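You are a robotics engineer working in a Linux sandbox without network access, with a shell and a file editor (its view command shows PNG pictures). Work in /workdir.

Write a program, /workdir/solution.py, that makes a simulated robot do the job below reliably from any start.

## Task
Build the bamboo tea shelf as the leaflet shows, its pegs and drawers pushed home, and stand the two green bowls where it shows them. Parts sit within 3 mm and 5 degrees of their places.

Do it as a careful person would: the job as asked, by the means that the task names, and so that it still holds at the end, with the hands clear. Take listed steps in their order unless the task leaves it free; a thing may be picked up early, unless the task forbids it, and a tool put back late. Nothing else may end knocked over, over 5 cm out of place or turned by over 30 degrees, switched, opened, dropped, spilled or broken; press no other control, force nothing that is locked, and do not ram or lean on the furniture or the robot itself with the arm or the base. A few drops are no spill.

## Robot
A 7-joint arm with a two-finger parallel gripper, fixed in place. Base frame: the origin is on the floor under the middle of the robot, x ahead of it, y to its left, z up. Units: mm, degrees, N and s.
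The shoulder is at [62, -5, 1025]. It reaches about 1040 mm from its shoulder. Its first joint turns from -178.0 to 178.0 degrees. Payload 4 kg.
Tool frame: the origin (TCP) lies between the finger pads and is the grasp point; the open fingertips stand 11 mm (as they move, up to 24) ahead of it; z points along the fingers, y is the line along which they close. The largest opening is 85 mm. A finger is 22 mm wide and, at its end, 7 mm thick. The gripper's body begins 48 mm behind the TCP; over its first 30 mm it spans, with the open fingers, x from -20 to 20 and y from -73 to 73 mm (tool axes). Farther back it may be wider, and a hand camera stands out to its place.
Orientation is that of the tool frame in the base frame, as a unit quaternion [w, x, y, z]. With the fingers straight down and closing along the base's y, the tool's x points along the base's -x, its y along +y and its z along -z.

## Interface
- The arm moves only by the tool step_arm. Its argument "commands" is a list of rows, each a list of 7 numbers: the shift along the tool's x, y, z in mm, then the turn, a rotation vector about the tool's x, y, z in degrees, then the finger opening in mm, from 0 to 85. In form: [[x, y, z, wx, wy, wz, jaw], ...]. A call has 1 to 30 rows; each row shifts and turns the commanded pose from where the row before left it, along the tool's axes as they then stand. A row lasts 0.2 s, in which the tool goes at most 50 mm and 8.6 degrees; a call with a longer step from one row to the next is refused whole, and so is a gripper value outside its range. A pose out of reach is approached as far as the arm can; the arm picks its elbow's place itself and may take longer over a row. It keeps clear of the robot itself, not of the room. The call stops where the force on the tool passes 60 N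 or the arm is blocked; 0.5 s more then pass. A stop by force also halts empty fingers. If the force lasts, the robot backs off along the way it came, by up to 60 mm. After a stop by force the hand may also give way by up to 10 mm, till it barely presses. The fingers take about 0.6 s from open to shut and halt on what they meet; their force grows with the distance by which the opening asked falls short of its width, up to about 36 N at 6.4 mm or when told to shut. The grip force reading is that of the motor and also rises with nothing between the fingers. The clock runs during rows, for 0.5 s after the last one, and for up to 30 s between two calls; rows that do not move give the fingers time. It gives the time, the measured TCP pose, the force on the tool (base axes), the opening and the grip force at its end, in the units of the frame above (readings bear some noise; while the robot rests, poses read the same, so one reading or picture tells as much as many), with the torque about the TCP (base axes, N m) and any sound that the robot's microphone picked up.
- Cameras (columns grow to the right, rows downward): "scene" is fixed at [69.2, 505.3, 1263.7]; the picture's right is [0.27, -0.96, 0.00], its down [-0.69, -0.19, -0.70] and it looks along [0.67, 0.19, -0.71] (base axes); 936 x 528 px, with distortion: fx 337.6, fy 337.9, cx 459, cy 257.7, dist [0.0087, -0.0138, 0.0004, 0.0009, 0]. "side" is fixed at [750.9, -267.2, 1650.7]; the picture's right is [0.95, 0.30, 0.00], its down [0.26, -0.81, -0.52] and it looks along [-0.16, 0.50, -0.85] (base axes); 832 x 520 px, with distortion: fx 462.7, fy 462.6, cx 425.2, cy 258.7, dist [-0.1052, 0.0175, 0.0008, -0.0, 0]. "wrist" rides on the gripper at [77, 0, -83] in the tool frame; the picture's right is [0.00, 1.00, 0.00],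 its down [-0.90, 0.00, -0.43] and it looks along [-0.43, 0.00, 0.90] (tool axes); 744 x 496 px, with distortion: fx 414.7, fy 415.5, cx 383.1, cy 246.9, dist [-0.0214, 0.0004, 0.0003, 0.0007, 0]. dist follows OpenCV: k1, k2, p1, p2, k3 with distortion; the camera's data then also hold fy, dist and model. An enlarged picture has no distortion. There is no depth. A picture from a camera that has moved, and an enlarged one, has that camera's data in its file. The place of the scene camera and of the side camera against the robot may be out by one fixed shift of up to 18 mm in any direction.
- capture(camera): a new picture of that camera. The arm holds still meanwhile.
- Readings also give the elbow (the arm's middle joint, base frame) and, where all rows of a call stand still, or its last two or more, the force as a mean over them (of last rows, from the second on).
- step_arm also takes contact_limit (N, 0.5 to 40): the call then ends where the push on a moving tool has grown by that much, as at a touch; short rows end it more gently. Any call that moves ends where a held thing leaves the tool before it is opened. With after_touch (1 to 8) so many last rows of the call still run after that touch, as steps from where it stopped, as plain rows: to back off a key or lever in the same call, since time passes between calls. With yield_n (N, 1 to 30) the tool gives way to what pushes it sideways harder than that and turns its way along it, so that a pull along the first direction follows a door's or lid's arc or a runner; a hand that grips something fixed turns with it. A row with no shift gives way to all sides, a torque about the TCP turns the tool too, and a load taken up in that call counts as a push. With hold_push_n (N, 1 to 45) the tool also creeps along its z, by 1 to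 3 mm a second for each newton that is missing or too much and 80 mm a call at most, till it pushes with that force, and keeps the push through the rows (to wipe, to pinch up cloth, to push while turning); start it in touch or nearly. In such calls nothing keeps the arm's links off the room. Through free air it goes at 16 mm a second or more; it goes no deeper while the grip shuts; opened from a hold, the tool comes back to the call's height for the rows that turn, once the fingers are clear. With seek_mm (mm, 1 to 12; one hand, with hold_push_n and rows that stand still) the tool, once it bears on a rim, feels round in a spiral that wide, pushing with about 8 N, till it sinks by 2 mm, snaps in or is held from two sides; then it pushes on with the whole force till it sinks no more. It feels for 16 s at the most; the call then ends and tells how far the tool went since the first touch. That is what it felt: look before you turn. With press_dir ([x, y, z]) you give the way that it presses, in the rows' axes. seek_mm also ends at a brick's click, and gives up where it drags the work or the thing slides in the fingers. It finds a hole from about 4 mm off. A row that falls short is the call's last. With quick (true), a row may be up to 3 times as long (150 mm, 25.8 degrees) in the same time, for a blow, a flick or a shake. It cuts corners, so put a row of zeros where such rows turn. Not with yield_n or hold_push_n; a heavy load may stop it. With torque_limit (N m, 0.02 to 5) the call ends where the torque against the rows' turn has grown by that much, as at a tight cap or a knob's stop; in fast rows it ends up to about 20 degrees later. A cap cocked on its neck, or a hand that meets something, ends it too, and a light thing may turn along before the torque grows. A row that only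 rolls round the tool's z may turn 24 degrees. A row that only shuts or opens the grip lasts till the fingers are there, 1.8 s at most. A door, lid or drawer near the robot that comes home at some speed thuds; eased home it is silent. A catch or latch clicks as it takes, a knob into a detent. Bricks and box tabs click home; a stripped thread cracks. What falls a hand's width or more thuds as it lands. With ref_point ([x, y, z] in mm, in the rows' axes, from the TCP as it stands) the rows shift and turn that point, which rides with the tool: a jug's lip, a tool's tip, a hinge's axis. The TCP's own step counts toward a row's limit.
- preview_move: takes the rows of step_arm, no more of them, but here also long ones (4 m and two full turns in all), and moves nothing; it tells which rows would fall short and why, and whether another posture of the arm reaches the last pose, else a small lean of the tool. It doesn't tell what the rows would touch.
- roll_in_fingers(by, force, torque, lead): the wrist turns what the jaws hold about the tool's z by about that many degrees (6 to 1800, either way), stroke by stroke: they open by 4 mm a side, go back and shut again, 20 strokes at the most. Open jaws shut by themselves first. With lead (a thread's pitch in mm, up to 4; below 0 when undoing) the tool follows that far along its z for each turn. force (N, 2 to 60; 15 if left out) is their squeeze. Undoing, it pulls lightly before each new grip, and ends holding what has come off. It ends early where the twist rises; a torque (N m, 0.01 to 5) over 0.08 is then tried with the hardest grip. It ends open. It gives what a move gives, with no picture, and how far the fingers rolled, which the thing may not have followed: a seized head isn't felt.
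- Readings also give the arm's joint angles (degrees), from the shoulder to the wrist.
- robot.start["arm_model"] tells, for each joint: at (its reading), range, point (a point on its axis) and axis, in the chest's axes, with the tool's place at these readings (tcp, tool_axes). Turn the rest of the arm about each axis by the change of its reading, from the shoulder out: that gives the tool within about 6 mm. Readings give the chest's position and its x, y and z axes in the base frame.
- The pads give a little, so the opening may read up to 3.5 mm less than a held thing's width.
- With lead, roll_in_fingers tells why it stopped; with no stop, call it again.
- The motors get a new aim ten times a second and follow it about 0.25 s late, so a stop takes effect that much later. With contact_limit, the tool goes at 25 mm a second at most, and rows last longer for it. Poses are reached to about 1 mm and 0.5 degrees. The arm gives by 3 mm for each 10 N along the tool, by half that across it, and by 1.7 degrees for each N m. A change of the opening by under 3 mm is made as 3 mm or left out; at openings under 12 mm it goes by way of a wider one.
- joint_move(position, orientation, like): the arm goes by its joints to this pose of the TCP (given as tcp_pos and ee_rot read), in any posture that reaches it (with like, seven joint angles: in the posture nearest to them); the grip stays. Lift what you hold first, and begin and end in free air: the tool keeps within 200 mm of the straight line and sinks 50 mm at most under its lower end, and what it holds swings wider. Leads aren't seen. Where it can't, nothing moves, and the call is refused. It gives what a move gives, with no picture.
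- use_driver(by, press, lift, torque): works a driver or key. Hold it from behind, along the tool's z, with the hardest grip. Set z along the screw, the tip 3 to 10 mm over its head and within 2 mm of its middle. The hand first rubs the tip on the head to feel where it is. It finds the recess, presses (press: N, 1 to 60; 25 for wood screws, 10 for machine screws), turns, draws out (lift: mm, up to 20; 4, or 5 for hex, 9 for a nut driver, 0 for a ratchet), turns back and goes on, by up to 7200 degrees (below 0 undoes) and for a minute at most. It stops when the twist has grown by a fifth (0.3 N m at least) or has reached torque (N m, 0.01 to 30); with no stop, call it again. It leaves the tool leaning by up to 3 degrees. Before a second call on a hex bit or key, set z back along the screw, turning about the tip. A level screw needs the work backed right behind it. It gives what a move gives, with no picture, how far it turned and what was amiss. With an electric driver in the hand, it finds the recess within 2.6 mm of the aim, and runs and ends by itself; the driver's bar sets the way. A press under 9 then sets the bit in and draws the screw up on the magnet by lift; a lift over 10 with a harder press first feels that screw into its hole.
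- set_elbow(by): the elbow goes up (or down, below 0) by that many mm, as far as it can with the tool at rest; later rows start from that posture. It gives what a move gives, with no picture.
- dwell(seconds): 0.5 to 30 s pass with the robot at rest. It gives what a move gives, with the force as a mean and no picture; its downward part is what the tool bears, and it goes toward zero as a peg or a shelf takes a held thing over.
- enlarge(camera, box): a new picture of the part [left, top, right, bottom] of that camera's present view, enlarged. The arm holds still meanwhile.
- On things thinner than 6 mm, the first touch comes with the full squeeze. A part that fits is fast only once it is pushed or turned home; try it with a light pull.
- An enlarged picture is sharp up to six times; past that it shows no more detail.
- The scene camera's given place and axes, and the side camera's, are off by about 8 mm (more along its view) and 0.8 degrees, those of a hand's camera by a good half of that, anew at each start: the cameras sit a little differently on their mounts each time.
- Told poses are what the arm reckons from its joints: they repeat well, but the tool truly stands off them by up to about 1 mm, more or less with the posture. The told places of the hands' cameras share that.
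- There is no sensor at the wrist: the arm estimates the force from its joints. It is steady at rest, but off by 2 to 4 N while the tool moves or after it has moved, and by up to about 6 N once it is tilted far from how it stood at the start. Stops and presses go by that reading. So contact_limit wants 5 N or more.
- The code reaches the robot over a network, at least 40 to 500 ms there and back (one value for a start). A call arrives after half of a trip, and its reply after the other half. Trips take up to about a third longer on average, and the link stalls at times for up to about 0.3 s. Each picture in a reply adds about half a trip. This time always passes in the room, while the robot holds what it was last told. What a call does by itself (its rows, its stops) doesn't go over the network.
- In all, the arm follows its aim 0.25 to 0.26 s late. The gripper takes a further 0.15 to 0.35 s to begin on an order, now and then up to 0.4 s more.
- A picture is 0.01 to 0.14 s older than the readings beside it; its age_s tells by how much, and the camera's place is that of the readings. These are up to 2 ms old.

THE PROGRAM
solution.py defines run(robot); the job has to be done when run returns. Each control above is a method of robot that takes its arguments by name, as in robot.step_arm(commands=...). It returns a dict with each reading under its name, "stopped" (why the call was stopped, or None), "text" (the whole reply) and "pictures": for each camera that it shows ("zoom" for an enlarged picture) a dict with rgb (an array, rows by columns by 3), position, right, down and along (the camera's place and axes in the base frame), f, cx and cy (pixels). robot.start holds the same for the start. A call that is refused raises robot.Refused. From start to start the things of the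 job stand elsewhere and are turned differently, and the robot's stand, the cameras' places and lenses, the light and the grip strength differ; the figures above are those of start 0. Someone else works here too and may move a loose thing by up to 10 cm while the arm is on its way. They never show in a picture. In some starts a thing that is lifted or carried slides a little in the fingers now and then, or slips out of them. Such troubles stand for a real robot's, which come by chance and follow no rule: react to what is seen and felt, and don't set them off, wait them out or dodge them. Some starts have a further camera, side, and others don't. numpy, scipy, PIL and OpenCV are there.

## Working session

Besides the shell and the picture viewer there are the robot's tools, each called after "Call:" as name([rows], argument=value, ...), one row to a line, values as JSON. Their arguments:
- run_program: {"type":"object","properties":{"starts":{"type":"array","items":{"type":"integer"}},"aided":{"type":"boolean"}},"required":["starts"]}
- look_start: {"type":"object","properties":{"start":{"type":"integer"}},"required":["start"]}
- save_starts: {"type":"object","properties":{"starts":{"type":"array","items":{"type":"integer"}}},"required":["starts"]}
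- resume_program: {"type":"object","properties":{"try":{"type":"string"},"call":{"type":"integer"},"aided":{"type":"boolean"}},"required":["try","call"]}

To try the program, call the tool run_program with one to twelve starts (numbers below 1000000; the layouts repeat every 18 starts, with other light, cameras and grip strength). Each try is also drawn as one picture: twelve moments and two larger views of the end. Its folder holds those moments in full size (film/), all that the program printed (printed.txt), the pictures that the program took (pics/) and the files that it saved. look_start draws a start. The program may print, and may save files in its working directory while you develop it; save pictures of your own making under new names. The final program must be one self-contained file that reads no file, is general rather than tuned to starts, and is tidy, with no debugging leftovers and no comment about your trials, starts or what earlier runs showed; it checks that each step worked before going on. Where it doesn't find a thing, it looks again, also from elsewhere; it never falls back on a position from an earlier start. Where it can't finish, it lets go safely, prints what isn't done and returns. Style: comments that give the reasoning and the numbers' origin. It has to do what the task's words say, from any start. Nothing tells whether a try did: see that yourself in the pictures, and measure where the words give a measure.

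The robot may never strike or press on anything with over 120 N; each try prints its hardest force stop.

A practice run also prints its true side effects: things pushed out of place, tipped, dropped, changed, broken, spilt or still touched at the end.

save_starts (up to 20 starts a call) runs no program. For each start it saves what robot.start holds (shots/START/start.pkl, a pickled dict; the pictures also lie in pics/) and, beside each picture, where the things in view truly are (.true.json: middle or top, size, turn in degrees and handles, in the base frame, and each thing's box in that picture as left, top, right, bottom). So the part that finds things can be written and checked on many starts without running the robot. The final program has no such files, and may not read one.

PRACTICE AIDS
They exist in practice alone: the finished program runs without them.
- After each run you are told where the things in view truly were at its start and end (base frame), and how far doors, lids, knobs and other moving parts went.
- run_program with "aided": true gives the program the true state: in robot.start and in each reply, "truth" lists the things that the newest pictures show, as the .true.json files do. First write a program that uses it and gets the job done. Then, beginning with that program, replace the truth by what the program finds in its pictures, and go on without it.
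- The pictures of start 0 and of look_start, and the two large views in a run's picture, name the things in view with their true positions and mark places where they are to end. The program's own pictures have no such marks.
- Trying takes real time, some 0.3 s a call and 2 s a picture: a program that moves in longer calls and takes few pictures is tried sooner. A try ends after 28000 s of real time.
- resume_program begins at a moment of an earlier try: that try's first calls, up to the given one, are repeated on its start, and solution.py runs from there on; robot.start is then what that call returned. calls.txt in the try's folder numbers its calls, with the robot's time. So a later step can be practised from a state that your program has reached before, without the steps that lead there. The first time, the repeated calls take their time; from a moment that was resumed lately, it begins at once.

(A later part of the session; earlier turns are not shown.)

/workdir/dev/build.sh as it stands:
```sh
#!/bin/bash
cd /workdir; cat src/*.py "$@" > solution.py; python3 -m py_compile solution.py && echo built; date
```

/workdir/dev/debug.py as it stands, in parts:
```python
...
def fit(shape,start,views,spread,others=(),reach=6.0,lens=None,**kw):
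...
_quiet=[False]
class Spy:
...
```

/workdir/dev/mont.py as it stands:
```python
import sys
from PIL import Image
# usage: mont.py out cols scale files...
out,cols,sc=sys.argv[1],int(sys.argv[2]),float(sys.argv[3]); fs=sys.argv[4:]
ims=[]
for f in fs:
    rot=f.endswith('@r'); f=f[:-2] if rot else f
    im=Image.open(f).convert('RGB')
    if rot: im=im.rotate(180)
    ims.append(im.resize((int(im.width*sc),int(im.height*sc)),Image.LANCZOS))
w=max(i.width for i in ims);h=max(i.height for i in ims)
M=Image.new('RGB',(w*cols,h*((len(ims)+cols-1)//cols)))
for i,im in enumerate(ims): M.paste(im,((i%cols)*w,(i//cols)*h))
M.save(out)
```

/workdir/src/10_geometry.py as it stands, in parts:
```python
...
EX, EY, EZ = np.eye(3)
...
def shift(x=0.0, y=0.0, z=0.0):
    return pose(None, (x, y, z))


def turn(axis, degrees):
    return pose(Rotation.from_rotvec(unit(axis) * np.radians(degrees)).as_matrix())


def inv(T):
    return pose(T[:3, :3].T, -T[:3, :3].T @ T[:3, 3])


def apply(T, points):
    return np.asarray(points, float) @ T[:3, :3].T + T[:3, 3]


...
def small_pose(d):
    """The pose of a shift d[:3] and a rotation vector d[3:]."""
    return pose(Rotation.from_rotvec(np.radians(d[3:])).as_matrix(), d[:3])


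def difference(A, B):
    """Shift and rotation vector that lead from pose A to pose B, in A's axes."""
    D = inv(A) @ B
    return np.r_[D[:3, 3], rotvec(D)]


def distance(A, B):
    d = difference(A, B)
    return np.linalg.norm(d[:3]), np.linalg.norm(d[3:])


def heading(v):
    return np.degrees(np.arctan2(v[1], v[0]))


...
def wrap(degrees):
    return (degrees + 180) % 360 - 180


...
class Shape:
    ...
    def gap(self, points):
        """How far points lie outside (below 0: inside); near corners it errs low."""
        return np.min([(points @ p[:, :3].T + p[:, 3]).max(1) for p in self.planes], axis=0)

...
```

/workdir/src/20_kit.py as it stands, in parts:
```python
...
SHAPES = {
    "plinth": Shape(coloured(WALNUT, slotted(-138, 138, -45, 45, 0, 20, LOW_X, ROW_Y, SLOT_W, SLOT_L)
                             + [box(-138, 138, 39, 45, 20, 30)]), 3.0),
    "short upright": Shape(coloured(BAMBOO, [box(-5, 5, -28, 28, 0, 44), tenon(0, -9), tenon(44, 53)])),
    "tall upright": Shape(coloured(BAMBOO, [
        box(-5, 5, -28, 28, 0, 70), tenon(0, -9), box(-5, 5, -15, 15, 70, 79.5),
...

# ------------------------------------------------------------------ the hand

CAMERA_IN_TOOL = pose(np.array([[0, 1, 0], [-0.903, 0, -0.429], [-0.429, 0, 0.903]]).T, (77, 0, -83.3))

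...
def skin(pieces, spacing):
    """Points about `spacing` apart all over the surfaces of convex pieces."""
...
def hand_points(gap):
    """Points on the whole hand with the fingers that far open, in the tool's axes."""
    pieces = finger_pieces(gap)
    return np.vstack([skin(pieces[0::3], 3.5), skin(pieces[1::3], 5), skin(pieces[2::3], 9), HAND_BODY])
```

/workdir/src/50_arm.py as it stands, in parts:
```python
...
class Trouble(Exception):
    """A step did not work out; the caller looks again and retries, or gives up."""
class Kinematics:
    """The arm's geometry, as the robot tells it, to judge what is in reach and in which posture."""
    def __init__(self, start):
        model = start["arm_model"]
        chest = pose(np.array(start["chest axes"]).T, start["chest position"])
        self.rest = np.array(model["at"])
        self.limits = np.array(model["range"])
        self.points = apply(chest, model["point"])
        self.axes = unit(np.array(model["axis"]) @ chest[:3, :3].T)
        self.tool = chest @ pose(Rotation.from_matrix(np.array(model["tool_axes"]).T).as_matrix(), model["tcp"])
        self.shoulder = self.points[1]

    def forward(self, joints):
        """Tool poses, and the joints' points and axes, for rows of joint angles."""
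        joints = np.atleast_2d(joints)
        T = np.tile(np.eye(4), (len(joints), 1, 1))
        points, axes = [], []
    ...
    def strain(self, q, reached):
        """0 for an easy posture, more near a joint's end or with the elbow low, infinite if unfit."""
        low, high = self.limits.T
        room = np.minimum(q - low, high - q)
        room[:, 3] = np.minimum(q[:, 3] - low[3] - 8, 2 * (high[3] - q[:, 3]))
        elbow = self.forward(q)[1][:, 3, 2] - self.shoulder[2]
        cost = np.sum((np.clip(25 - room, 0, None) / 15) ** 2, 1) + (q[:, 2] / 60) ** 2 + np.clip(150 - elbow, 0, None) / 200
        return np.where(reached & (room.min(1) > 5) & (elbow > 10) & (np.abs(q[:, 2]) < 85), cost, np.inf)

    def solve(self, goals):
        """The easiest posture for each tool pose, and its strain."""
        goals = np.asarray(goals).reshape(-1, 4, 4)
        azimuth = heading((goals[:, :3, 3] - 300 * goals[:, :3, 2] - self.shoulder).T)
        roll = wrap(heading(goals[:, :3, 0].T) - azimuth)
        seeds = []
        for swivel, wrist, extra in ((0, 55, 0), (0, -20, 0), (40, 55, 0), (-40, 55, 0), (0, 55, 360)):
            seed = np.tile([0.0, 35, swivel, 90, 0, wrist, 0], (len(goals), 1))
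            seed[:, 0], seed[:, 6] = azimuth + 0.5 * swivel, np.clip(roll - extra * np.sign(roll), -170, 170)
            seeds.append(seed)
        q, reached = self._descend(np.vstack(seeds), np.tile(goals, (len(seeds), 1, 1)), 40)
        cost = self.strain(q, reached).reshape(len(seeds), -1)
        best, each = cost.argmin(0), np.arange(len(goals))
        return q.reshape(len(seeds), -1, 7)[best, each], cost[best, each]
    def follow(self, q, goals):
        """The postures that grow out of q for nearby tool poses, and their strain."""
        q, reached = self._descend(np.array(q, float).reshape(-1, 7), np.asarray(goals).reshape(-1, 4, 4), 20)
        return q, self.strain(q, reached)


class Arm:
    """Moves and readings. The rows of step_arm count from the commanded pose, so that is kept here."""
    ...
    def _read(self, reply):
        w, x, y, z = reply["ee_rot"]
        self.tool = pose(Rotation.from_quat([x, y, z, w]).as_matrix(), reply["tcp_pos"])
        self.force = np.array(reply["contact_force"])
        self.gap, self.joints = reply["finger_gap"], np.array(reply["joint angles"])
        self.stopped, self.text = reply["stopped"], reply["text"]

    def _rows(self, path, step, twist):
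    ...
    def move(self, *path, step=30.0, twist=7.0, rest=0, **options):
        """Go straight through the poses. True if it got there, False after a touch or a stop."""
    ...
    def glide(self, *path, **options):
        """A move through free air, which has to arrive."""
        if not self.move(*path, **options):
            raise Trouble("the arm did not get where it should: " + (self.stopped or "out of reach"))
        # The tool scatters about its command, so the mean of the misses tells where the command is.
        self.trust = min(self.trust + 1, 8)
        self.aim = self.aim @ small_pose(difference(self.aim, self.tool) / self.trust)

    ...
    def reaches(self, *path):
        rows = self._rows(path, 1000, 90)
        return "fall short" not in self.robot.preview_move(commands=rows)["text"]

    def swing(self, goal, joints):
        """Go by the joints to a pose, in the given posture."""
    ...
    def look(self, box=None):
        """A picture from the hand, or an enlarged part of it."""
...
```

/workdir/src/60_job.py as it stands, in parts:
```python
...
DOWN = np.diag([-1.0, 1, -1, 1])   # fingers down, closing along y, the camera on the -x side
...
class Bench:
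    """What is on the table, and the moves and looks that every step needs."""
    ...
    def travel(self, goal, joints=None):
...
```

```bash
cd /workdir && R=runs/009_start1; tail -22 $R/moves.txt | cut -c1-200; python3 dev/mont.py /tmp/a.png 2 1 $R/fits/033.jpg $R/fits/036.jpg $R/fits/039.jpg $R/fits/040.jpg; ls $R/film
```

```text
139 capture rows=0 {} t=None p=None q=None F=None M=None gap=None gf=None j=None 
140 step_arm rows=1 {} t=239.1 p=[528.6, -72.5, 960.6] q=[0.004, -0.698, 0.716, 0.004] F=[1.1, -0.8, -1.3] M=[0.25, 0.07, -0.14] gap=72.0 gf=0.1 j=[-8.2, 26.6, 1.9, 87.9, -1.7, 65.6, -81.0] 
141 joint_move rows=0 {} t=246.5 p=[409.4, -345.7, 960.4] q=[-0.003, 0.999, 0.035, -0.001] F=[1.2, -0.6, -0.6] M=[0.13, 0.32, -0.04] gap=72.0 gf=0.1 j=[-45.9, 29.0, -1.5, 84.1, 0.6, 67.2, 48.3] 
142 step_arm rows=4 {} t=248.1 p=[409.2, -345.5, 843.0] q=[-0.003, 0.999, 0.035, -0.001] F=[0.3, -0.4, -0.5] M=[-0.06, 0.07, 0.03] gap=72.0 gf=0.1 j=[-45.7, 37.5, -1.2, 93.6, 0.8, 49.3, 48.2] 
143 capture rows=0 {} t=None p=None q=None F=None M=None gap=None gf=None j=None 
144 step_arm rows=2 {} t=249.6 p=[408.2, -345.1, 797.4] q=[-0.002, 0.999, 0.039, 0.0] F=[0.3, -1.6, 1.2] M=[0.41, 0.03, 0.09] gap=72.0 gf=0.2 j=[-45.8, 41.7, -1.3, 96.0, 1.1, 42.6, 48.6] 
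145 step_arm rows=7 {'contact_limit': 10} t=251.7 p=[408.2, -345.1, 762.8] q=[-0.002, 0.999, 0.039, 0.0] F=[1.0, -0.7, 0.5] M=[0.16, 0.22, 0.09] gap=72.0 gf=0.1 j=[-45.8, 45.3, -1.2, 97.0, 1.2, 37.9, 
146 step_arm rows=1 {} t=253.7 p=[408.2, -345.1, 762.8] q=[-0.002, 0.999, 0.039, 0.0] F=[0.9, -0.6, 0.5] M=[0.14, 0.16, 0.07] gap=56.0 gf=26.0 j=[-45.7, 45.3, -1.2, 97.0, 1.2, 37.8, 48.5] 
147 step_arm rows=4 {} t=255.2 p=[408.1, -344.9, 777.3] q=[-0.002, 0.999, 0.039, 0.0] F=[0.5, -1.0, 0.4] M=[0.21, -0.04, -0.04] gap=56.0 gf=25.7 j=[-45.8, 43.7, -1.3, 96.7, 1.2, 39.7, 48.5] 
148 step_arm rows=2 {} t=256.5 p=[408.3, -344.5, 838.1] q=[0.0, 0.999, 0.039, 0.002] F=[-0.2, -1.0, -0.4] M=[0.06, 0.09, -0.1] gap=56.0 gf=25.8 j=[-44.9, 37.5, 0.1, 94.6, -0.3, 47.7, 49.7] 
149 step_arm rows=4 {} t=258.0 p=[407.8, -344.7, 959.6] q=[0.0, 0.999, 0.039, 0.002] F=[-0.5, -0.7, -1.5] M=[0.15, -0.09, 0.08] gap=56.0 gf=25.6 j=[-44.9, 28.5, 0.1, 85.0, -0.3, 66.4, 49.7] 
150 joint_move rows=0 {} t=265.7 p=[458.3, -38.0, 1000.9] q=[0.001, -0.702, 0.712, 0.0] F=[0.1, -1.4, -0.2] M=[0.24, 0.01, 0.03] gap=56.0 gf=25.4 j=[-5.2, 15.1, 0.6, 97.5, -0.3, 67.4, -85.0] 
151 step_arm rows=2 {} t=266.8 p=[458.3, -38.1, 1000.9] q=[0.001, -0.702, 0.712, 0.001] F=[0.2, -1.5, -0.1] M=[0.25, 0.03, 0.03] gap=56.0 gf=25.8 j=[-5.2, 15.1, 0.6, 97.4, -0.3, 67.4, -84.9] 
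152 capture rows=0 {} t=None p=None q=None F=None M=None gap=None gf=None j=None 
153 step_arm rows=3 {} t=268.6 p=[531.1, -11.8, 1002.2] q=[-0.002, -0.699, 0.715, 0.002] F=[-0.3, 0.3, -0.3] M=[0.1, -0.14, -0.09] gap=56.0 gf=25.9 j=[-1.2, 24.4, 0.6, 83.5, -0.2, 72.5, -89.5] 
154 step_arm rows=16 {} t=272.5 p=[530.8, -12.0, 923.2] q=[-0.001, -0.699, 0.715, 0.001] F=[-0.3, -0.7, -0.3] M=[0.12, -0.02, -0.04] gap=56.0 gf=25.5 j=[-2.1, 28.8, -0.7, 92.1, 0.4, 59.4, -90.0] 
155 step_arm rows=18 {'contact_limit': 6} t=276.8 p=[530.5, -12.4, 889.0] q=[-0.004, -0.699, 0.715, 0.0] F=[0.0, -0.2, 3.0] M=[-0.28, 0.13, -0.06] gap=56.0 gf=25.8 j=[-1.6, 31.3, -0.2, 94.9, 0.6, 54.1
156 step_arm rows=6 {} t=278.7 p=[530.8, -11.6, 884.6] q=[-0.003, -0.699, 0.715, -0.001] F=[0.3, -0.7, 3.3] M=[-0.19, 0.33, -0.02] gap=56.0 gf=25.9 j=[-1.5, 31.7, -0.2, 95.2, 0.6, 53.3, -90.3] 
157 step_arm rows=4 {} t=280.3 p=[530.7, -12.3, 887.7] q=[-0.001, -0.699, 0.715, 0.001] F=[0.9, -1.0, -1.0] M=[0.11, 0.2, -0.03] gap=56.0 gf=26.0 j=[-1.9, 31.4, -0.4, 95.1, 0.3, 53.7, -89.9] 
158 step_arm rows=1 {} t=281.6 p=[530.7, -12.3, 887.7] q=[-0.001, -0.702, 0.712, 0.001] F=[1.0, -1.1, -0.4] M=[0.14, 0.03, -0.05] gap=72.0 gf=0.1 j=[-2.0, 31.4, -0.5, 95.1, 0.3, 53.7, -89.4] 
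159 step_arm rows=4 {} t=283.2 p=[530.5, -11.6, 967.5] q=[-0.001, -0.702, 0.712, 0.001] F=[0.2, 0.2, -0.6] M=[-0.1, 0.04, -0.13] gap=72.0 gf=0.1 j=[-1.5, 25.9, 0.1, 87.8, 0.0, 66.5, -89.2] 
160 capture rows=0 {} t=None p=None q=None F=None M=None gap=None gf=None j=None 
00_0s.png
01_20s.png
02_44s.png
03_67s.png
04_84s.png
05_101s.png
06_120s.png
07_142s.png
08_169s.png
09_213s.png
10_252s.png
11_284s.png
```

View /tmp/a.png

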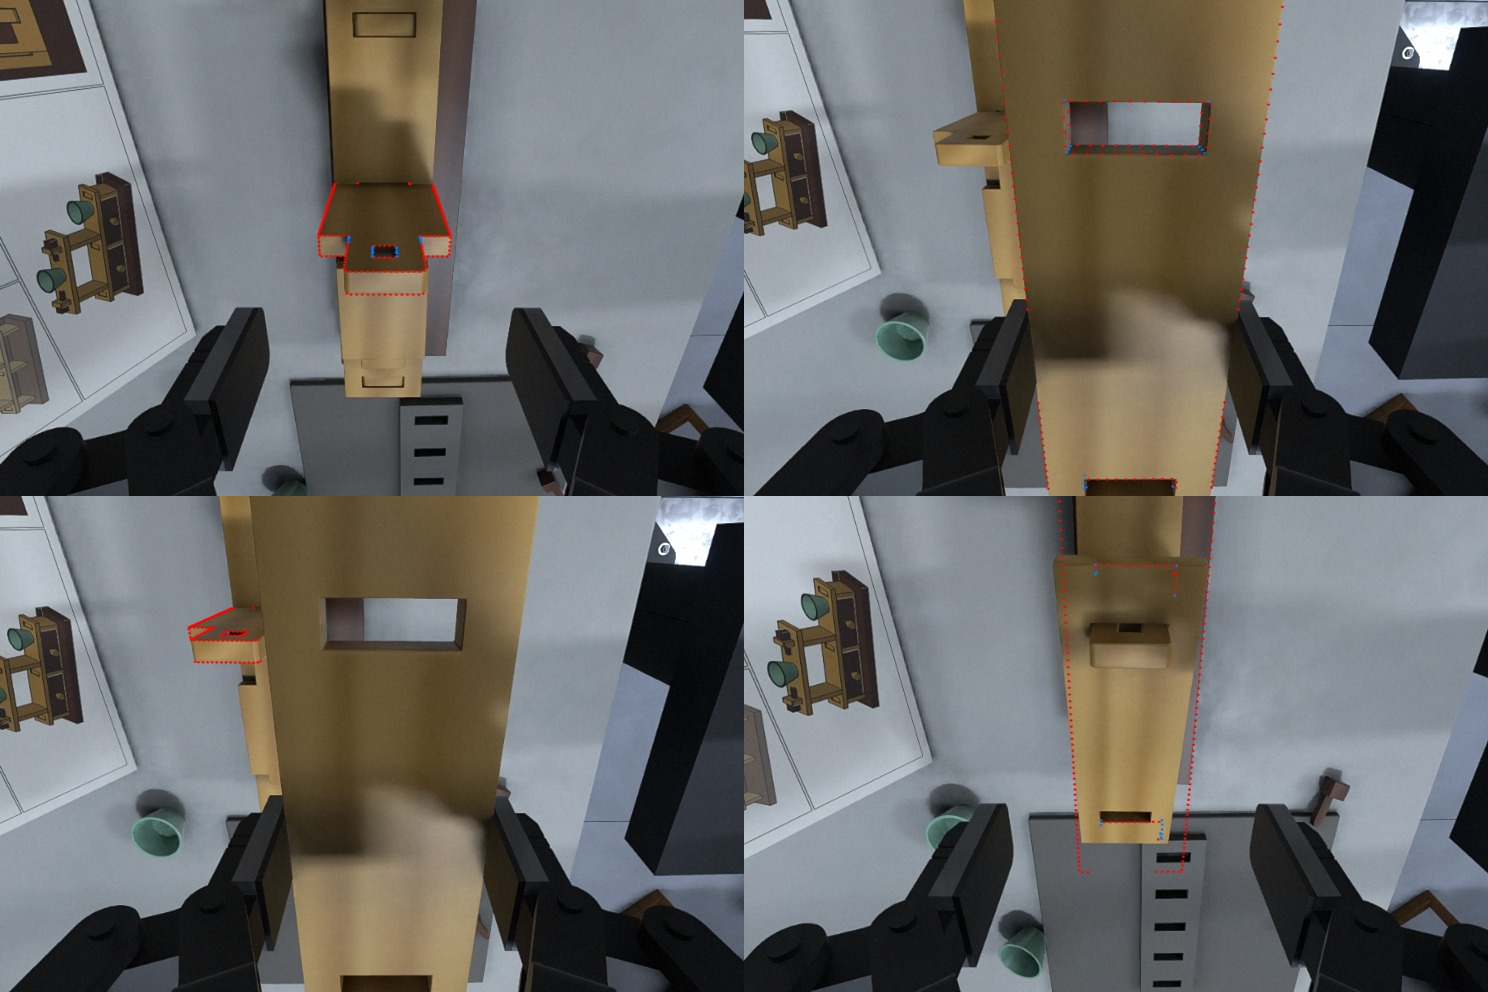

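View /workdir/runs/009_start1/film.png

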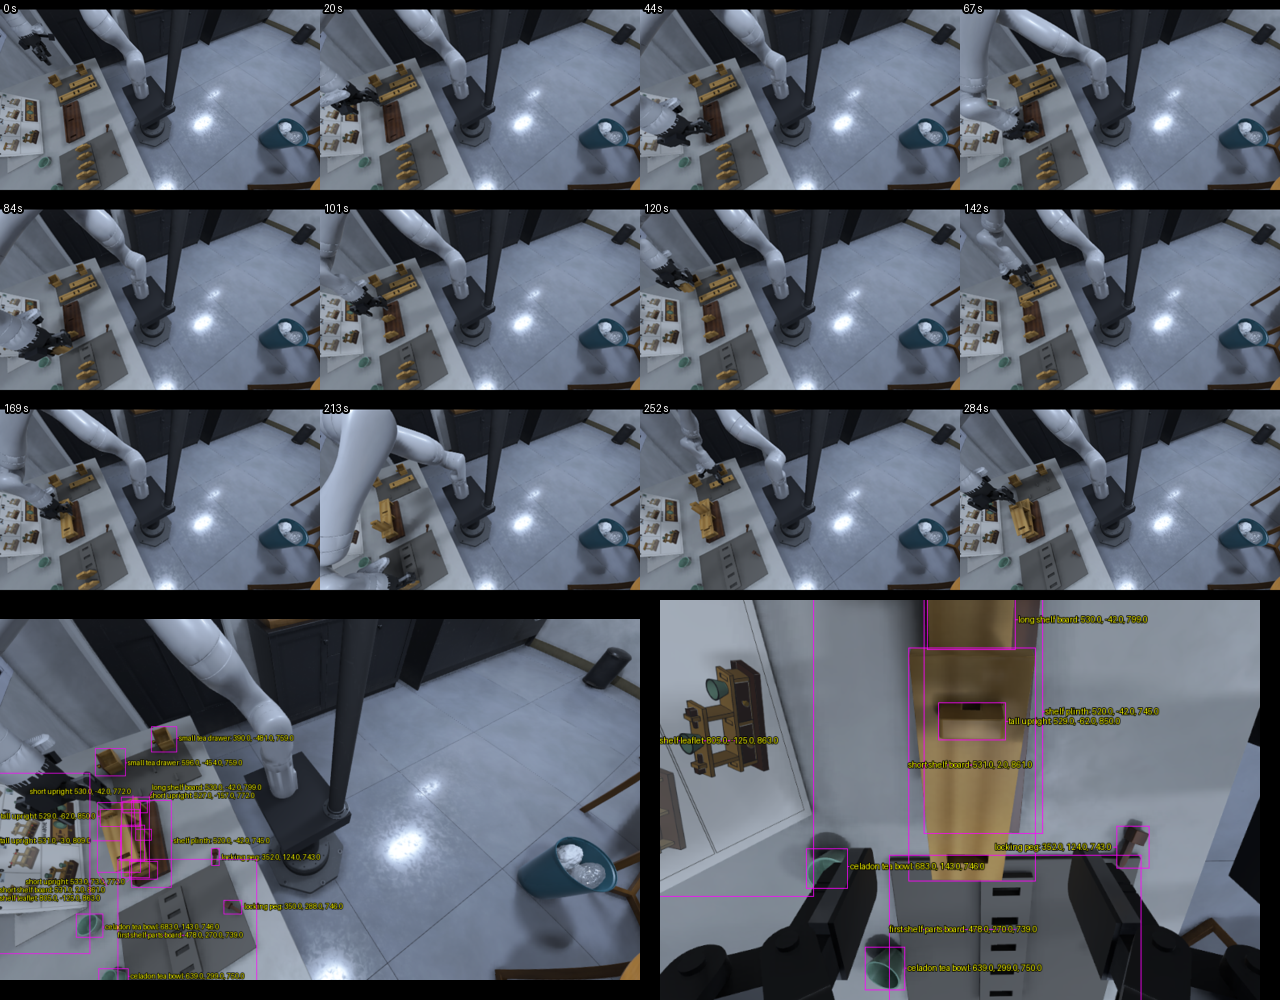

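```bash
cd /workdir && cat > dev/exp3.py <<'EOF'

def run(robot):
    robot=Spy(robot); B=Bench(robot); arm=B.arm; B.table=730
    seen={}
    def note():
        for t in robot.truth: seen[(t['name'],tuple(t['centre']))]=t
    robot.truth=robot.start['truth']; note()
    for az,r,z,tilt in [(a,400,1180,8) for a in (70,35,0,-35,-70)]+[(a,560,1160,15) for a in (-52,-17,17,52)]:
        cam=turn(EZ,az)@shift(r,0,z)@turn(EY,-tilt-25.4)@turn(EZ,180)@DOWN
        T=cam@shift(-77,0,83)
        q,c=arm.kinematics.solve(T); arm.swing(T,q[0]); arm.glide(T,rest=1); arm.look(); note()
    t=[t for t in seen.values() if t['name']=='shelf plinth'][-1]
    P=shift(*t['centre'])@turn(EZ,t['yaw'])@shift(z=-15); views=[]
    for yaw,tilt in ((90,0),(180,25),(270,0),(180,-5),(90,30)):
        T=shift(*P[:3,3])@shift(z=20)@turn(EZ,heading(P[:3,1])+yaw)@turn(EY,tilt)@DOWN@shift(44,0,-155)
        q,c=arm.kinematics.solve(T)
        if not np.isfinite(c[0]): print('skip',yaw,tilt); continue
        B.travel(T); views.append(arm.look()); note()
    P,s,n=fit(SHAPES['plinth'],P,views,[10,10,10,.1,.1,3],[],10,arm.lens)
    print('lens',difference(np.eye(4),arm.lens.fix))
    pickle.dump((arm.lens.fix,P,list(seen.values())),open('state.pkl','wb'))
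EOF
dev/build.sh dev/debug.py dev/exp3.py
```

```text
built
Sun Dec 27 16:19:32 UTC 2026
```

Call:
run_program(starts=[0,2,3,4], aided=true)

```text
start 0: the program crashed; ended at 21 s after 10 calls; force stops 0; side effects: none; picture: runs/010_start0/film.png
truly, at the start (base frame, mm): shelf plinth middle [503.0, 373.0, 745.0], turned -25.0 degrees; short upright middle [260.0, 571.0, 770.0], turned -45.0 degrees; short upright middle [293.0, 539.0, 770.0], turned -45.0 degrees; short upright middle [325.0, 506.0, 770.0], turned -45.0 degrees; tall upright middle [195.0, 636.0, 793.0], turned -45.0 degrees; tall upright middle [228.0, 604.0, 793.0], turned -45.0 degrees; long shelf board middle [612.0, 185.0, 751.0], turned 47.0 degrees; short shelf board middle [646.0, 93.0, 751.0], turned 47.0 degrees; locking peg middle [172.0, 483.0, 746.0], turned -119.0 degrees; small tea drawer middle [727.0, -20.0, 759.0], turned -15.0 degrees; locking peg middle [239.0, 473.0, 746.0], turned -88.0 degrees; small tea drawer middle [881.0, 172.0, 754.0], turned 137.0 degrees; celadon tea bowl middle [272.0, 726.0, 754.0], turned -55.0 degrees; celadon tea bowl middle [415.0, 599.0, 754.0], turned 121.0 degrees; second shelf parts board middle [680.0, 123.0, 738.0], turned -43.0 degrees
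truly, at the end (base frame, mm): shelf plinth middle [503.0, 373.0, 745.0], turned -25.0 degrees; short upright middle [260.0, 571.0, 770.0], turned -45.0 degrees; short upright middle [293.0, 539.0, 770.0], turned -45.0 degrees; short upright middle [325.0, 506.0, 770.0], turned -45.0 degrees; tall upright middle [195.0, 636.0, 793.0], turned -45.0 degrees; tall upright middle [228.0, 604.0, 793.0], turned -45.0 degrees; long shelf board middle [612.0, 185.0, 751.0], turned 47.0 degrees; short shelf board middle [646.0, 93.0, 751.0], turned 47.0 degrees; locking peg middle [172.0, 483.0, 746.0], turned -119.0 degrees; small tea drawer middle [727.0, -20.0, 759.0], turned -15.0 degrees; locking peg middle [239.0, 473.0, 746.0], turned -88.0 degrees; small tea drawer middle [881.0, 172.0, 754.0], turned 137.0 degrees; celadon tea bowl middle [272.0, 726.0, 754.0], turned -55.0 degrees; celadon tea bowl middle [415.0, 599.0, 754.0], turned 121.0 degrees
   [10] REFUSED joint_move it found no way there; nothing moved
Traceback (most recent call last):
  File "solution.py", line 761, in run
    q,c=arm.kinematics.solve(T); arm.swing(T,q[0]); arm.glide(T,rest=1); arm.look(); note()
                                 ~~~~~~~~~^^^^^^^^
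  File "solution.py", line 623, in swing
    self._read(self.robot.joint_move(position=[float(v) for v in goal[:3, 3]], orientation=[w, x, y, z],
               ~~~~~~~~~~~~~~~~~~~~~^^^^^^^^^^^^^^^^^^^^^^^^^^^^^^^^^^^^^^^^^^^^^^^^^^^^^^^^^^^^^^^^^^^^
  File "solution.py", line 736, in g
    try: r=f(**kw)
           ~^^^^^^
Refused: it found no way there; nothing moved

start 2: the program crashed; ended at 19 s after 10 calls; force stops 0; side effects: none; picture: runs/010_start2/film.png
truly, at the start (base frame, mm): shelf plinth middle [467.0, -209.0, 745.0], turned -100.0 degrees; short upright middle [438.0, 120.0, 770.0], turned -90.0 degrees; short upright middle [438.0, 74.0, 770.0], turned -90.0 degrees; short upright middle [438.0, 28.0, 770.0], turned -90.0 degrees; tall upright middle [438.0, 212.0, 793.0], turned -90.0 degrees; tall upright middle [438.0, 166.0, 793.0], turned -90.0 degrees; long shelf board middle [432.0, -416.0, 751.0], turned -1.0 degrees; short shelf board middle [385.0, -503.0, 751.0], turned -1.0 degrees; locking peg middle [324.0, 129.0, 746.0], turned -5.0 degrees; small tea drawer middle [293.0, -633.0, 759.0], turned -115.0 degrees; locking peg middle [293.0, 10.0, 746.0], turned 102.0 degrees; small tea drawer middle [665.0, -563.0, 751.0], turned -139.0 degrees; celadon tea bowl middle [665.0, 177.0, 746.0], turned -80.0 degrees; celadon tea bowl middle [595.0, -30.0, 746.0], turned 118.0 degrees; first shelf parts board middle [428.0, 120.0, 739.0], turned -90.0 degrees; shelf leaflet middle [759.0, -182.0, 863.0], turned -85.0 degrees
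truly, at the end (base frame, mm): shelf plinth middle [467.0, -209.0, 745.0], turned -100.0 degrees; short upright middle [438.0, 120.0, 770.0], turned -90.0 degrees; short upright middle [438.0, 74.0, 770.0], turned -90.0 degrees; short upright middle [438.0, 28.0, 770.0], turned -90.0 degrees; tall upright middle [438.0, 212.0, 793.0], turned -90.0 degrees; tall upright middle [438.0, 166.0, 793.0], turned -90.0 degrees; long shelf board middle [432.0, -416.0, 751.0], turned -1.0 degrees; short shelf board middle [385.0, -503.0, 751.0], turned -1.0 degrees; locking peg middle [324.0, 129.0, 746.0], turned -5.0 degrees; small tea drawer middle [293.0, -633.0, 759.0], turned -115.0 degrees; locking peg middle [293.0, 10.0, 746.0], turned 102.0 degrees; small tea drawer middle [665.0, -563.0, 751.0], turned -139.0 degrees; celadon tea bowl middle [665.0, 177.0, 746.0], turned -80.0 degrees; celadon tea bowl middle [595.0, -30.0, 746.0], turned 118.0 degrees; first shelf parts board middle [428.0, 120.0, 739.0], turned -90.0 degrees
   [10] REFUSED joint_move it found no way there; nothing moved
Traceback (most recent call last):
  File "solution.py", line 761, in run
    q,c=arm.kinematics.solve(T); arm.swing(T,q[0]); arm.glide(T,rest=1); arm.look(); note()
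                                 ~~~~~~~~~^^^^^^^^
  File "solution.py", line 623, in swing
    self._read(self.robot.joint_move(position=[float(v) for v in goal[:3, 3]], orientation=[w, x, y, z],
               ~~~~~~~~~~~~~~~~~~~~~^^^^^^^^^^^^^^^^^^^^^^^^^^^^^^^^^^^^^^^^^^^^^^^^^^^^^^^^^^^^^^^^^^^^
  File "solution.py", line 736, in g
    try: r=f(**kw)
           ~^^^^^^
Refused: it found no way there; nothing moved

start 3: the program crashed; ended at 19 s after 10 calls; force stops 0; side effects: none; picture: runs/010_start3/film.png
truly, at the start (base frame, mm): shelf plinth middle [534.0, 334.0, 745.0], turned -44.0 degrees; short upright middle [296.0, 536.0, 770.0], turned -45.0 degrees; short upright middle [328.0, 503.0, 770.0], turned -45.0 degrees; short upright middle [361.0, 471.0, 770.0], turned -45.0 degrees; tall upright middle [231.0, 601.0, 793.0], turned -45.0 degrees; tall upright middle [263.0, 568.0, 793.0], turned -45.0 degrees; long shelf board middle [658.0, 159.0, 751.0], turned 45.0 degrees; short shelf board middle [689.0, 65.0, 751.0], turned 45.0 degrees; locking peg middle [209.0, 455.0, 746.0], turned 25.0 degrees; small tea drawer middle [728.0, -95.0, 759.0], turned 79.0 degrees; locking peg middle [290.0, 360.0, 746.0], turned -118.0 degrees; small tea drawer middle [846.0, 204.0, 755.0], turned 134.0 degrees; celadon tea bowl middle [458.0, 716.0, 746.0], turned 164.0 degrees; celadon tea bowl middle [439.0, 507.0, 754.0], turned -67.0 degrees; second shelf parts board middle [723.0, 94.0, 738.0], turned -45.0 degrees
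truly, at the end (base frame, mm): shelf plinth middle [534.0, 334.0, 745.0], turned -44.0 degrees; short upright middle [296.0, 536.0, 770.0], turned -45.0 degrees; short upright middle [328.0, 503.0, 770.0], turned -45.0 degrees; short upright middle [361.0, 471.0, 770.0], turned -45.0 degrees; tall upright middle [231.0, 601.0, 793.0], turned -45.0 degrees; tall upright middle [263.0, 568.0, 793.0], turned -45.0 degrees; long shelf board middle [658.0, 159.0, 751.0], turned 45.0 degrees; short shelf board middle [689.0, 65.0, 751.0], turned 45.0 degrees; locking peg middle [209.0, 455.0, 746.0], turned 25.0 degrees; small tea drawer middle [728.0, -95.0, 759.0], turned 79.0 degrees; locking peg middle [290.0, 360.0, 746.0], turned -118.0 degrees; small tea drawer middle [846.0, 204.0, 755.0], turned 134.0 degrees; celadon tea bowl middle [458.0, 716.0, 746.0], turned 164.0 degrees; celadon tea bowl middle [439.0, 507.0, 754.0], turned -67.0 degrees
   [10] REFUSED joint_move it found no way there; nothing moved
Traceback (most recent call last):
  File "solution.py", line 761, in run
    q,c=arm.kinematics.solve(T); arm.swing(T,q[0]); arm.glide(T,rest=1); arm.look(); note()
                                 ~~~~~~~~~^^^^^^^^
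  File "solution.py", line 623, in swing
    self._read(self.robot.joint_move(position=[float(v) for v in goal[:3, 3]], orientation=[w, x, y, z],
               ~~~~~~~~~~~~~~~~~~~~~^^^^^^^^^^^^^^^^^^^^^^^^^^^^^^^^^^^^^^^^^^^^^^^^^^^^^^^^^^^^^^^^^^^^
  File "solution.py", line 736, in g
    try: r=f(**kw)
           ~^^^^^^
Refused: it found no way there; nothing moved

start 4: the program crashed; ended at 16 s after 10 calls; force stops 0; side effects: none; picture: runs/010_start4/film.png
truly, at the start (base frame, mm): shelf plinth middle [462.0, -124.0, 745.0], turned -58.0 degrees; short upright middle [438.0, 170.0, 770.0], turned -90.0 degrees; short upright middle [438.0, 124.0, 770.0], turned -90.0 degrees; short upright middle [438.0, 78.0, 770.0], turned -90.0 degrees; tall upright middle [438.0, 262.0, 793.0], turned -90.0 degrees; tall upright middle [438.0, 216.0, 793.0], turned -90.0 degrees; long shelf board middle [392.0, -361.0, 751.0], turned 5.0 degrees; short shelf board middle [356.0, -452.0, 751.0], turned 5.0 degrees; locking peg middle [378.0, 182.0, 746.0], turned -112.0 degrees; small tea drawer middle [317.0, -555.0, 759.0], turned 108.0 degrees; locking peg middle [291.0, -22.0, 738.0], turned 122.0 degrees; small tea drawer middle [567.0, -538.0, 758.0], turned 71.0 degrees; celadon tea bowl middle [669.0, 246.0, 746.0], turned 33.0 degrees; celadon tea bowl middle [525.0, 81.0, 754.0], turned -105.0 degrees; second shelf parts board middle [401.0, -452.0, 738.0], turned -85.0 degrees
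truly, at the end (base frame, mm): shelf plinth middle [462.0, -124.0, 745.0], turned -58.0 degrees; short upright middle [438.0, 170.0, 770.0], turned -90.0 degrees; short upright middle [438.0, 124.0, 770.0], turned -90.0 degrees; short upright middle [438.0, 78.0, 770.0], turned -90.0 degrees; tall upright middle [438.0, 262.0, 793.0], turned -90.0 degrees; tall upright middle [438.0, 216.0, 793.0], turned -90.0 degrees; long shelf board middle [392.0, -361.0, 751.0], turned 5.0 degrees; short shelf board middle [356.0, -452.0, 751.0], turned 5.0 degrees; locking peg middle [378.0, 182.0, 746.0], turned -112.0 degrees; small tea drawer middle [317.0, -555.0, 759.0], turned 108.0 degrees; locking peg middle [291.0, -22.0, 738.0], turned 122.0 degrees; small tea drawer middle [567.0, -538.0, 758.0], turned 71.0 degrees; celadon tea bowl middle [669.0, 246.0, 746.0], turned 33.0 degrees; celadon tea bowl middle [525.0, 81.0, 754.0], turned -105.0 degrees; first shelf parts board middle [428.0, 170.0, 739.0], turned -90.0 degrees
   [10] REFUSED joint_move it found no way there; nothing moved
Traceback (most recent call last):
  File "solution.py", line 761, in run
    q,c=arm.kinematics.solve(T); arm.swing(T,q[0]); arm.glide(T,rest=1); arm.look(); note()
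                                 ~~~~~~~~~^^^^^^^^
  File "solution.py", line 623, in swing
    self._read(self.robot.joint_move(position=[float(v) for v in goal[:3, 3]], orientation=[w, x, y, z],
               ~~~~~~~~~~~~~~~~~~~~~^^^^^^^^^^^^^^^^^^^^^^^^^^^^^^^^^^^^^^^^^^^^^^^^^^^^^^^^^^^^^^^^^^^^
  File "solution.py", line 736, in g
    try: r=f(**kw)
           ~^^^^^^
Refused: it found no way there; nothing moved
```

```bash
cd /workdir && cut -c1-220 runs/010_start0/moves.txt | grep joint_move; cat > /tmp/t.py <<'EOF'
exec(open('/workdir/dev/lib.py').read())
st=pickle.load(open('/workdir/shots/0/start.pkl','rb'))
K=Kinematics(st)
for az,r,z,tilt in [(a,400,1180,8) for a in (70,35,0,-35,-70)]+[(a,560,1160,15) for a in (-52,-17,17,52)]:
    cam=turn(EZ,az)@shift(r,0,z)@turn(EY,-tilt-25.4)@turn(EZ,180)@DOWN
    T=cam@shift(-77,0,83)
    print(T[:3,3],K.solve(T))
EOF
python3 /tmp/t.py
```

```text
1 joint_move rows=0 {} t=8.1 p=[130.3, 357.9, 1068.2] q=[-0.167, 0.784, 0.55, 0.236] F=[0.6, 1.1, -0.2] M=[-0.22, -0.09, 0.1] gap=85.2 gf=0.1 j=[84.3, -13.5, -1.3, 123.5, 13.3, 38.0, -23.7] 
4 joint_move rows=0 {} t=12.9 p=[313.0, 218.4, 1068.2] q=[-0.087, 0.914, 0.287, 0.274] F=[-0.9, 2.2, -1.1] M=[-0.42, -0.2, -0.07] gap=85.2 gf=0.0 j=[47.8, -18.5, 1.2, 126.5, 10.4, 39.6, -17.8] 
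7 joint_move rows=0 {} t=18.4 p=[381.1, 0.1, 1068.3] q=[0.0, 0.958, -0.001, 0.286] F=[0.2, 2.5, -0.1] M=[-0.5, 0.04, 0.12] gap=85.2 gf=0.1 j=[-0.4, -20.8, 0.1, 127.7, -0.4, 39.9, 0.7] 
[ 130.45  358.4  1068.32] (array([[ 88.64, -13.34,   1.97, 123.34,  15.3 ,  38.69, -25.88]]), array([0.]))
[ 312.43  218.77 1068.32] (array([[ 48.95, -18.52,   1.63, 126.51,  11.34,  39.75, -18.88]]), array([0.]))
[ 381.41    0.   1068.32] (array([[ -0.4 , -20.8 ,   0.09, 127.71,  -0.38,  39.7 ,   0.72]]), array([0.]))
[ 312.43 -218.77 1068.32] (array([[-50.68, -18.41,  -2.13, 126.42, -12.57,  39.97,  20.81]]), array([0.]))
[ 130.45 -358.4  1068.32] (array([[-90.78, -13.2 ,  -3.  , 123.22, -16.52,  38.97,  27.68]]), array([0.]))
[ 341.79 -437.47 1046.89] (array([[-64.53,   7.06,  -4.31, 113.55, -14.63,  19.94,  20.44]]), array([0.01]))
[ 530.9  -162.31 1046.89] (array([[-22.2 ,   3.94,  -1.67, 117.09,  -6.88,  18.76,   9.3 ]]), array([0.]))
[ 530.9   162.31 1046.89] (array([[ 21.05,   3.86,   1.02, 117.16,   5.96,  18.73,  -7.99]]), array([0.]))
[ 341.79  437.47 1046.89] (array([[ 63.21,   6.82,   3.37, 113.76,  14.18,  19.89, -19.62]]), array([0.]))
```

```bash
cd /workdir && python3 - <<'EOF'
p='src/50_arm.py'; s=open(p).read()
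s=s.replace("""        cost = np.sum((np.clip(25 - room, 0, None) / 15) ** 2, 1) + (q[:, 2] / 60) ** 2 + np.clip(150 - elbow, 0, None) / 200
        return np.where(reached & (room.min(1) > 5) & (elbow > 10) & (np.abs(q[:, 2]) < 85), cost, np.inf)
""","""        cost = np.sum((np.clip(25 - room, 0, None) / 15) ** 2, 1) + (q[:, 2] / 60) ** 2 + np.clip(150 - elbow, 0, None) / 200
        # The mast stands behind the shoulder, so the upper arm must not lean far back.
        cost += (np.clip(-q[:, 1], 0, None) / 8) ** 2
        sound = reached & (room.min(1) > 2) & (elbow > 10) & (np.abs(q[:, 2]) < 85) & (q[:, 1] > -14)
        return np.where(sound, cost, np.inf)

    def guess(self, tools):
        \"\"\"A quick stand-in for the strain of many tool poses, from where they put the wrist.\"\"\"
        wrist = tools[:, :3, 3] - self.hand * tools[:, :3, 2] - self.shoulder
        span = np.linalg.norm(wrist, axis=1)
        room = np.minimum(span - self.folded, self.stretched - span)
        # The last joint ends where the camera is on the robot's side of the hand.
        inward = np.abs(wrap(heading(tools[:, :3, 0].T) - heading(-wrist.T)))
        cost = (np.clip(70 - room, 0, None) / 45) ** 2 + (np.clip(40 - inward, 0, None) / 35) ** 2
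        return np.where(room > 15, cost, np.inf)
""")
s=s.replace("""        self.shoulder = self.points[1]
""","""        self.shoulder = self.points[1]
        self.hand = np.linalg.norm(self.tool[:3, 3] - self.points[5])
        bent = np.zeros((2, 7))
        bent[:, 3] = self.limits[3, ::-1]
        self.folded, self.stretched = np.linalg.norm(self.forward(bent)[1][:, 5] - self.shoulder, axis=1)
""")
s=s.replace("""        self._read(self.robot.joint_move(position=[float(v) for v in goal[:3, 3]], orientation=[w, x, y, z],
                                         like=[float(v) for v in joints]))
""","""        try:
            self._read(self.robot.joint_move(position=[float(v) for v in goal[:3, 3]], orientation=[w, x, y, z],
                                             like=[float(v) for v in joints]))
        except self.robot.Refused as refusal:
            raise Trouble(f"the arm found no way: {refusal}") from None
""")
s=s.replace("""        rows = self._rows(path, 1000, 90)
        return "fall short" not in self.robot.preview_move(commands=rows)["text"]
""","""        \"\"\"Whether the robot itself expects to get through the poses from where it stands.\"\"\"
        rows = self._rows(path, 1000, 90)
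        return "fall short" not in self.robot.preview_move(commands=rows[:30])["text"]
""")
open(p,'w').write(s)
EOF
cat > src/60_job.py <<'EOF'

# ------------------------------------------------------------------ the bench

DOWN = np.diag([-1.0, 1, -1, 1])   # fingers down, closing along y, the camera on the -x side


class Thing:
    def __init__(self, kind, T):
        self.kind, self.pose, self.shape = kind, T, SHAPES[kind]
        self.place = None      # its place in the shelf's axes, once it is built in

    @property
    def middle(self):
        return apply(self.pose, self.shape.middle)


def raised(T, height):
    return shift(z=height) @ T


def backed(T, way):
    return T @ shift(z=-way)


@functools.lru_cache(None)
def part_points(kind):
    return skin(SHAPES[kind].pieces, 5)


class Bench:
    """What is on the table, and the moves and looks that every step needs."""

    def __init__(self, robot):
        self.arm = Arm(robot)
        self.things, self.table = [], None
        self.held, self.in_hand = None, None

    def others(self, *leave_out):
        """What may hide a thing from the camera."""
        return [(t.shape, t.pose, -0.2 if t.place is not None or t.kind in FIXTURES else 1.0) for t in self.things
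                if t not in leave_out and t is not self.held]

    def clearance(self, points, leave_out=(), most=30.0):
        """The least distance, up to `most`, between points and the table or the things on it."""
        least = most if self.table is None else min(most, points[:, 2].min() - self.table)
        lo, hi = points.min(0), points.max(0)
        for thing in self.things:
            middle = thing.middle
            if least < 0 or thing in leave_out or thing is self.held or (
                    np.linalg.norm(middle - middle.clip(lo, hi)) > thing.shape.radius + least):
                continue
            local = apply(inv(thing.pose), points)
            local = local[((local > thing.shape.lo - least) & (local < thing.shape.hi + least)).all(1)]
            if len(local):
                least = min(least, thing.shape.gap(local).min())
        return least

    def room(self, tool, gap, *leave_out):
        """The clearance of the hand at a pose, with the fingers that far open."""
        return self.clearance(apply(tool, hand_points(int(round(gap)))), leave_out)

    def _route(self, goal, joints):
        """The lowest way to a pose that clears everything: up, round as the joints would go, down."""
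        arm, kinematics = self.arm, self.arm.kinematics
        load = hand_points(int(round(arm.gap)))
        if self.held:
            load = np.vstack([load, apply(self.in_hand, part_points(self.held.kind))])
        start = arm.aim
        far = distance(start, goal)[0] > 140
        margin = 25.0 if far else min(25.0, *(self.clearance(apply(T, load)) - 2 for T in (start, goal)))
        for level in min(start[2, 3], goal[2, 3]) + np.r_[-500, 0:400:20]:
            ends = [raised(T, max(0, level - T[2, 3])) for T in (start, goal)]
            q = kinematics.follow([arm.joints, joints], ends)[0]
            count = int(np.clip(np.abs(q[1] - q[0]).max() / 5, 2, 22))
            way = list(kinematics.forward(np.linspace(q[0], q[1], count + 1))[0][1:-1]) if far or count > 6 else []
            points = [apply(T, load) for T in blend([ends[0]] + way + [ends[1]], 20)]
            # A loose thing may have been moved since it was seen; those are up to 55 mm high.
            low = far and self.table is not None and min(p[:, 2].min() for p in points) < self.table + 70
            if not low and all(self.clearance(p) >= margin for p in points):
                return [ends[0]] + way + [ends[1], goal], q[1]
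        raise Trouble("no free way for the hand")

    def travel(self, goal, then=()):
        """Go through free air to a pose, in a posture that also reaches the poses `then`."""
        arm, kinematics = self.arm, self.arm.kinematics
        joints, strain = kinematics.solve([goal])
        if not np.isfinite(strain[0]):
            raise Trouble("a pose is out of reach")
        path, over = self._route(goal, joints[0])
        if arm.reaches(*path, *then):
            return arm.glide(*path, step=40, twist=8, rest=1)
        # Going by the joints, the tool may stray and sink by 50 mm, so that is done higher up.
        level = max(path[0][2, 3], path[-2][2, 3]) + 70
        arm.move(raised(arm.aim, level - arm.aim[2, 3]), step=40)
        top = raised(goal, level - goal[2, 3])
        arm.swing(top, kinematics.follow(over, top)[0][0])
        if not arm.reaches(goal, *then):
            raise Trouble("a pose is out of reach")
        arm.glide(goal, step=40, rest=1)
EOF
python3 - <<'EOF'
p='/workdir/src/10_geometry.py'; s=open(p).read()
s=s.replace('''def heading(v):''','''def blend(path, step):
    """The poses of a path, with more between them so that they lie a step (or a quarter as many degrees) apart."""
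    poses = [path[0]]
    for A, B in zip(path, path[1:]):
        d = difference(A, B)
        count = int(max(np.linalg.norm(d[:3]), 4 * np.linalg.norm(d[3:])) / step) + 1
        poses += [A @ small_pose(d * (i + 1) / count) for i in range(count)]
    return poses


def heading(v):''')
open(p,'w').write(s)
p='/workdir/src/20_kit.py'; s=open(p).read()
s=s.replace('''

# ------------------------------------------------------------------ the hand''','''FIXTURES = ("rack", "battens", "leaflet")


# ------------------------------------------------------------------ the hand''')
open(p,'w').write(s)
p='/workdir/dev/exp3.py'; s=open(p).read()
s=s.replace("(a,400,1180,8)","(a,530,1170,-8)").replace("q,c=arm.kinematics.solve(T); arm.swing(T,q[0]); arm.glide(T,rest=1);","B.travel(T);")
s=s.replace("B.travel(T); views","B.travel(T); views").replace("B.table=730","B.table=730; _quiet[0]=True").replace("print('lens',difference(np.eye(4),arm.lens.fix))","")
s=s.replace("    for yaw,tilt in ((90,0)","    B.table=780\n    for yaw,tilt in ((90,0)")
open(p,'w').write(s)
EOF
dev/build.sh dev/debug.py dev/exp3.py
```

```text
built
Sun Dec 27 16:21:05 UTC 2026
```

Call:
run_program(starts=[0], aided=true)

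```text
start 0: the program ran to its end; ended at 85 s after 43 calls; force stops 0; side effects: none; picture: runs/011_start0/film.png
truly, at the start (base frame, mm): shelf plinth middle [503.0, 373.0, 745.0], turned -25.0 degrees; short upright middle [260.0, 571.0, 770.0], turned -45.0 degrees; short upright middle [293.0, 539.0, 770.0], turned -45.0 degrees; short upright middle [325.0, 506.0, 770.0], turned -45.0 degrees; tall upright middle [195.0, 636.0, 793.0], turned -45.0 degrees; tall upright middle [228.0, 604.0, 793.0], turned -45.0 degrees; long shelf board middle [612.0, 185.0, 751.0], turned 47.0 degrees; short shelf board middle [646.0, 93.0, 751.0], turned 47.0 degrees; locking peg middle [172.0, 483.0, 746.0], turned -119.0 degrees; small tea drawer middle [727.0, -20.0, 759.0], turned -15.0 degrees; locking peg middle [239.0, 473.0, 746.0], turned -88.0 degrees; small tea drawer middle [881.0, 172.0, 754.0], turned 137.0 degrees; celadon tea bowl middle [272.0, 726.0, 754.0], turned -55.0 degrees; celadon tea bowl middle [415.0, 599.0, 754.0], turned 121.0 degrees; second shelf parts board middle [680.0, 123.0, 738.0], turned -43.0 degrees
truly, at the end (base frame, mm): shelf plinth middle [503.0, 373.0, 745.0], turned -25.0 degrees; short upright middle [260.0, 571.0, 770.0], turned -45.0 degrees; short upright middle [293.0, 539.0, 770.0], turned -45.0 degrees; short upright middle [325.0, 506.0, 770.0], turned -45.0 degrees; tall upright middle [195.0, 636.0, 793.0], turned -45.0 degrees; tall upright middle [228.0, 604.0, 793.0], turned -45.0 degrees; long shelf board middle [612.0, 185.0, 751.0], turned 47.0 degrees; short shelf board middle [646.0, 93.0, 751.0], turned 47.0 degrees; locking peg middle [172.0, 483.0, 746.0], turned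 -119.0 degrees; small tea drawer middle [727.0, -20.0, 759.0], turned -15.0 degrees; locking peg middle [239.0, 473.0, 746.0], turned -88.0 degrees; small tea drawer middle [881.0, 172.0, 754.0], turned 137.0 degrees; celadon tea bowl middle [272.0, 726.0, 754.0], turned -55.0 degrees; celadon tea bowl middle [415.0, 599.0, 754.0], turned 121.0 degrees; shelf leaflet middle [756.0, 519.0, 863.0], turned -32.0 degrees; first shelf parts board middle [253.0, 564.0, 739.0], turned -45.0 degrees
```

```bash
cd /workdir; R=runs/011_start0; python3 dev/mont.py /tmp/a.png 3 0.7 $(ls $R/pics/*wrist.png | tail -n +2 | head -12); grep -c joint_move $R/moves.txt; grep step_arm $R/moves.txt | sed 's/q=.*j=/j=/' | head -20
```

```text
0
2 step_arm rows=30 {} t=7.4 p=[362.5, 337.0, 1065.3] j=[42.3, 12.5, -8.5, 89.9, 4.0, 67.2, -67.8] 
3 step_arm rows=17 {} t=11.8 p=[164.1, 451.9, 1067.8] j=[53.9, 11.3, -29.9, 94.2, 10.7, 59.3, -16.6] 
6 step_arm rows=11 {} t=16.1 p=[394.6, 276.3, 1067.8] j=[28.5, 5.7, -13.2, 99.3, 3.6, 57.9, -7.8] 
9 step_arm rows=15 {} t=21.2 p=[481.7, 0.1, 1067.8] j=[5.1, 3.4, 5.7, 101.7, -0.6, 57.6, 0.7] 
12 step_arm rows=12 {} t=25.8 p=[394.0, -276.2, 1067.8] j=[-18.2, 4.9, 25.1, 100.4, -5.2, 58.1, 10.2] 
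15 step_arm rows=13 {} t=30.6 p=[164.1, -451.9, 1067.3] j=[-44.2, 10.4, 42.3, 96.1, -13.6, 59.9, 20.3] 
18 step_arm rows=10 {} t=34.8 p=[341.9, -437.6, 1046.9] j=[-35.3, 6.9, 28.3, 114.4, -27.3, 21.7, 32.2] 
21 step_arm rows=15 {} t=40.0 p=[531.0, -161.9, 1047.4] j=[-7.9, 3.5, 13.4, 117.5, -10.2, 19.0, 12.5] 
24 step_arm rows=15 {} t=45.1 p=[531.9, 162.3, 1047.0] j=[18.6, 4.0, -2.0, 117.1, 8.7, 18.7, -11.0] 
27 step_arm rows=19 {} t=51.1 p=[343.2, 438.0, 1046.0] j=[46.3, 7.8, -15.6, 113.2, 23.5, 20.7, -28.4] 
30 step_arm rows=21 {} t=57.5 p=[543.6, 354.4, 905.0] j=[37.9, 45.9, 3.6, 63.2, -2.5, 71.0, -59.6] 
33 step_arm rows=25 {} t=64.7 p=[493.0, 350.7, 909.1] j=[11.3, 32.6, -30.0, 100.7, 6.9, 28.4, 25.3] 
36 step_arm rows=19 {} t=70.8 p=[464.1, 392.1, 904.7] j=[23.3, 48.1, -42.7, 71.8, 32.2, 71.9, 88.9] 
39 step_arm rows=17 {} t=76.3 p=[527.8, 425.7, 900.6] j=[36.7, 57.0, -19.6, 43.8, 17.6, 85.8, 14.7] 
42 step_arm rows=25 {} t=83.7 p=[468.2, 389.9, 906.2] j=[67.5, 39.7, 13.8, 84.7, 25.9, 55.0, -97.1] 
```

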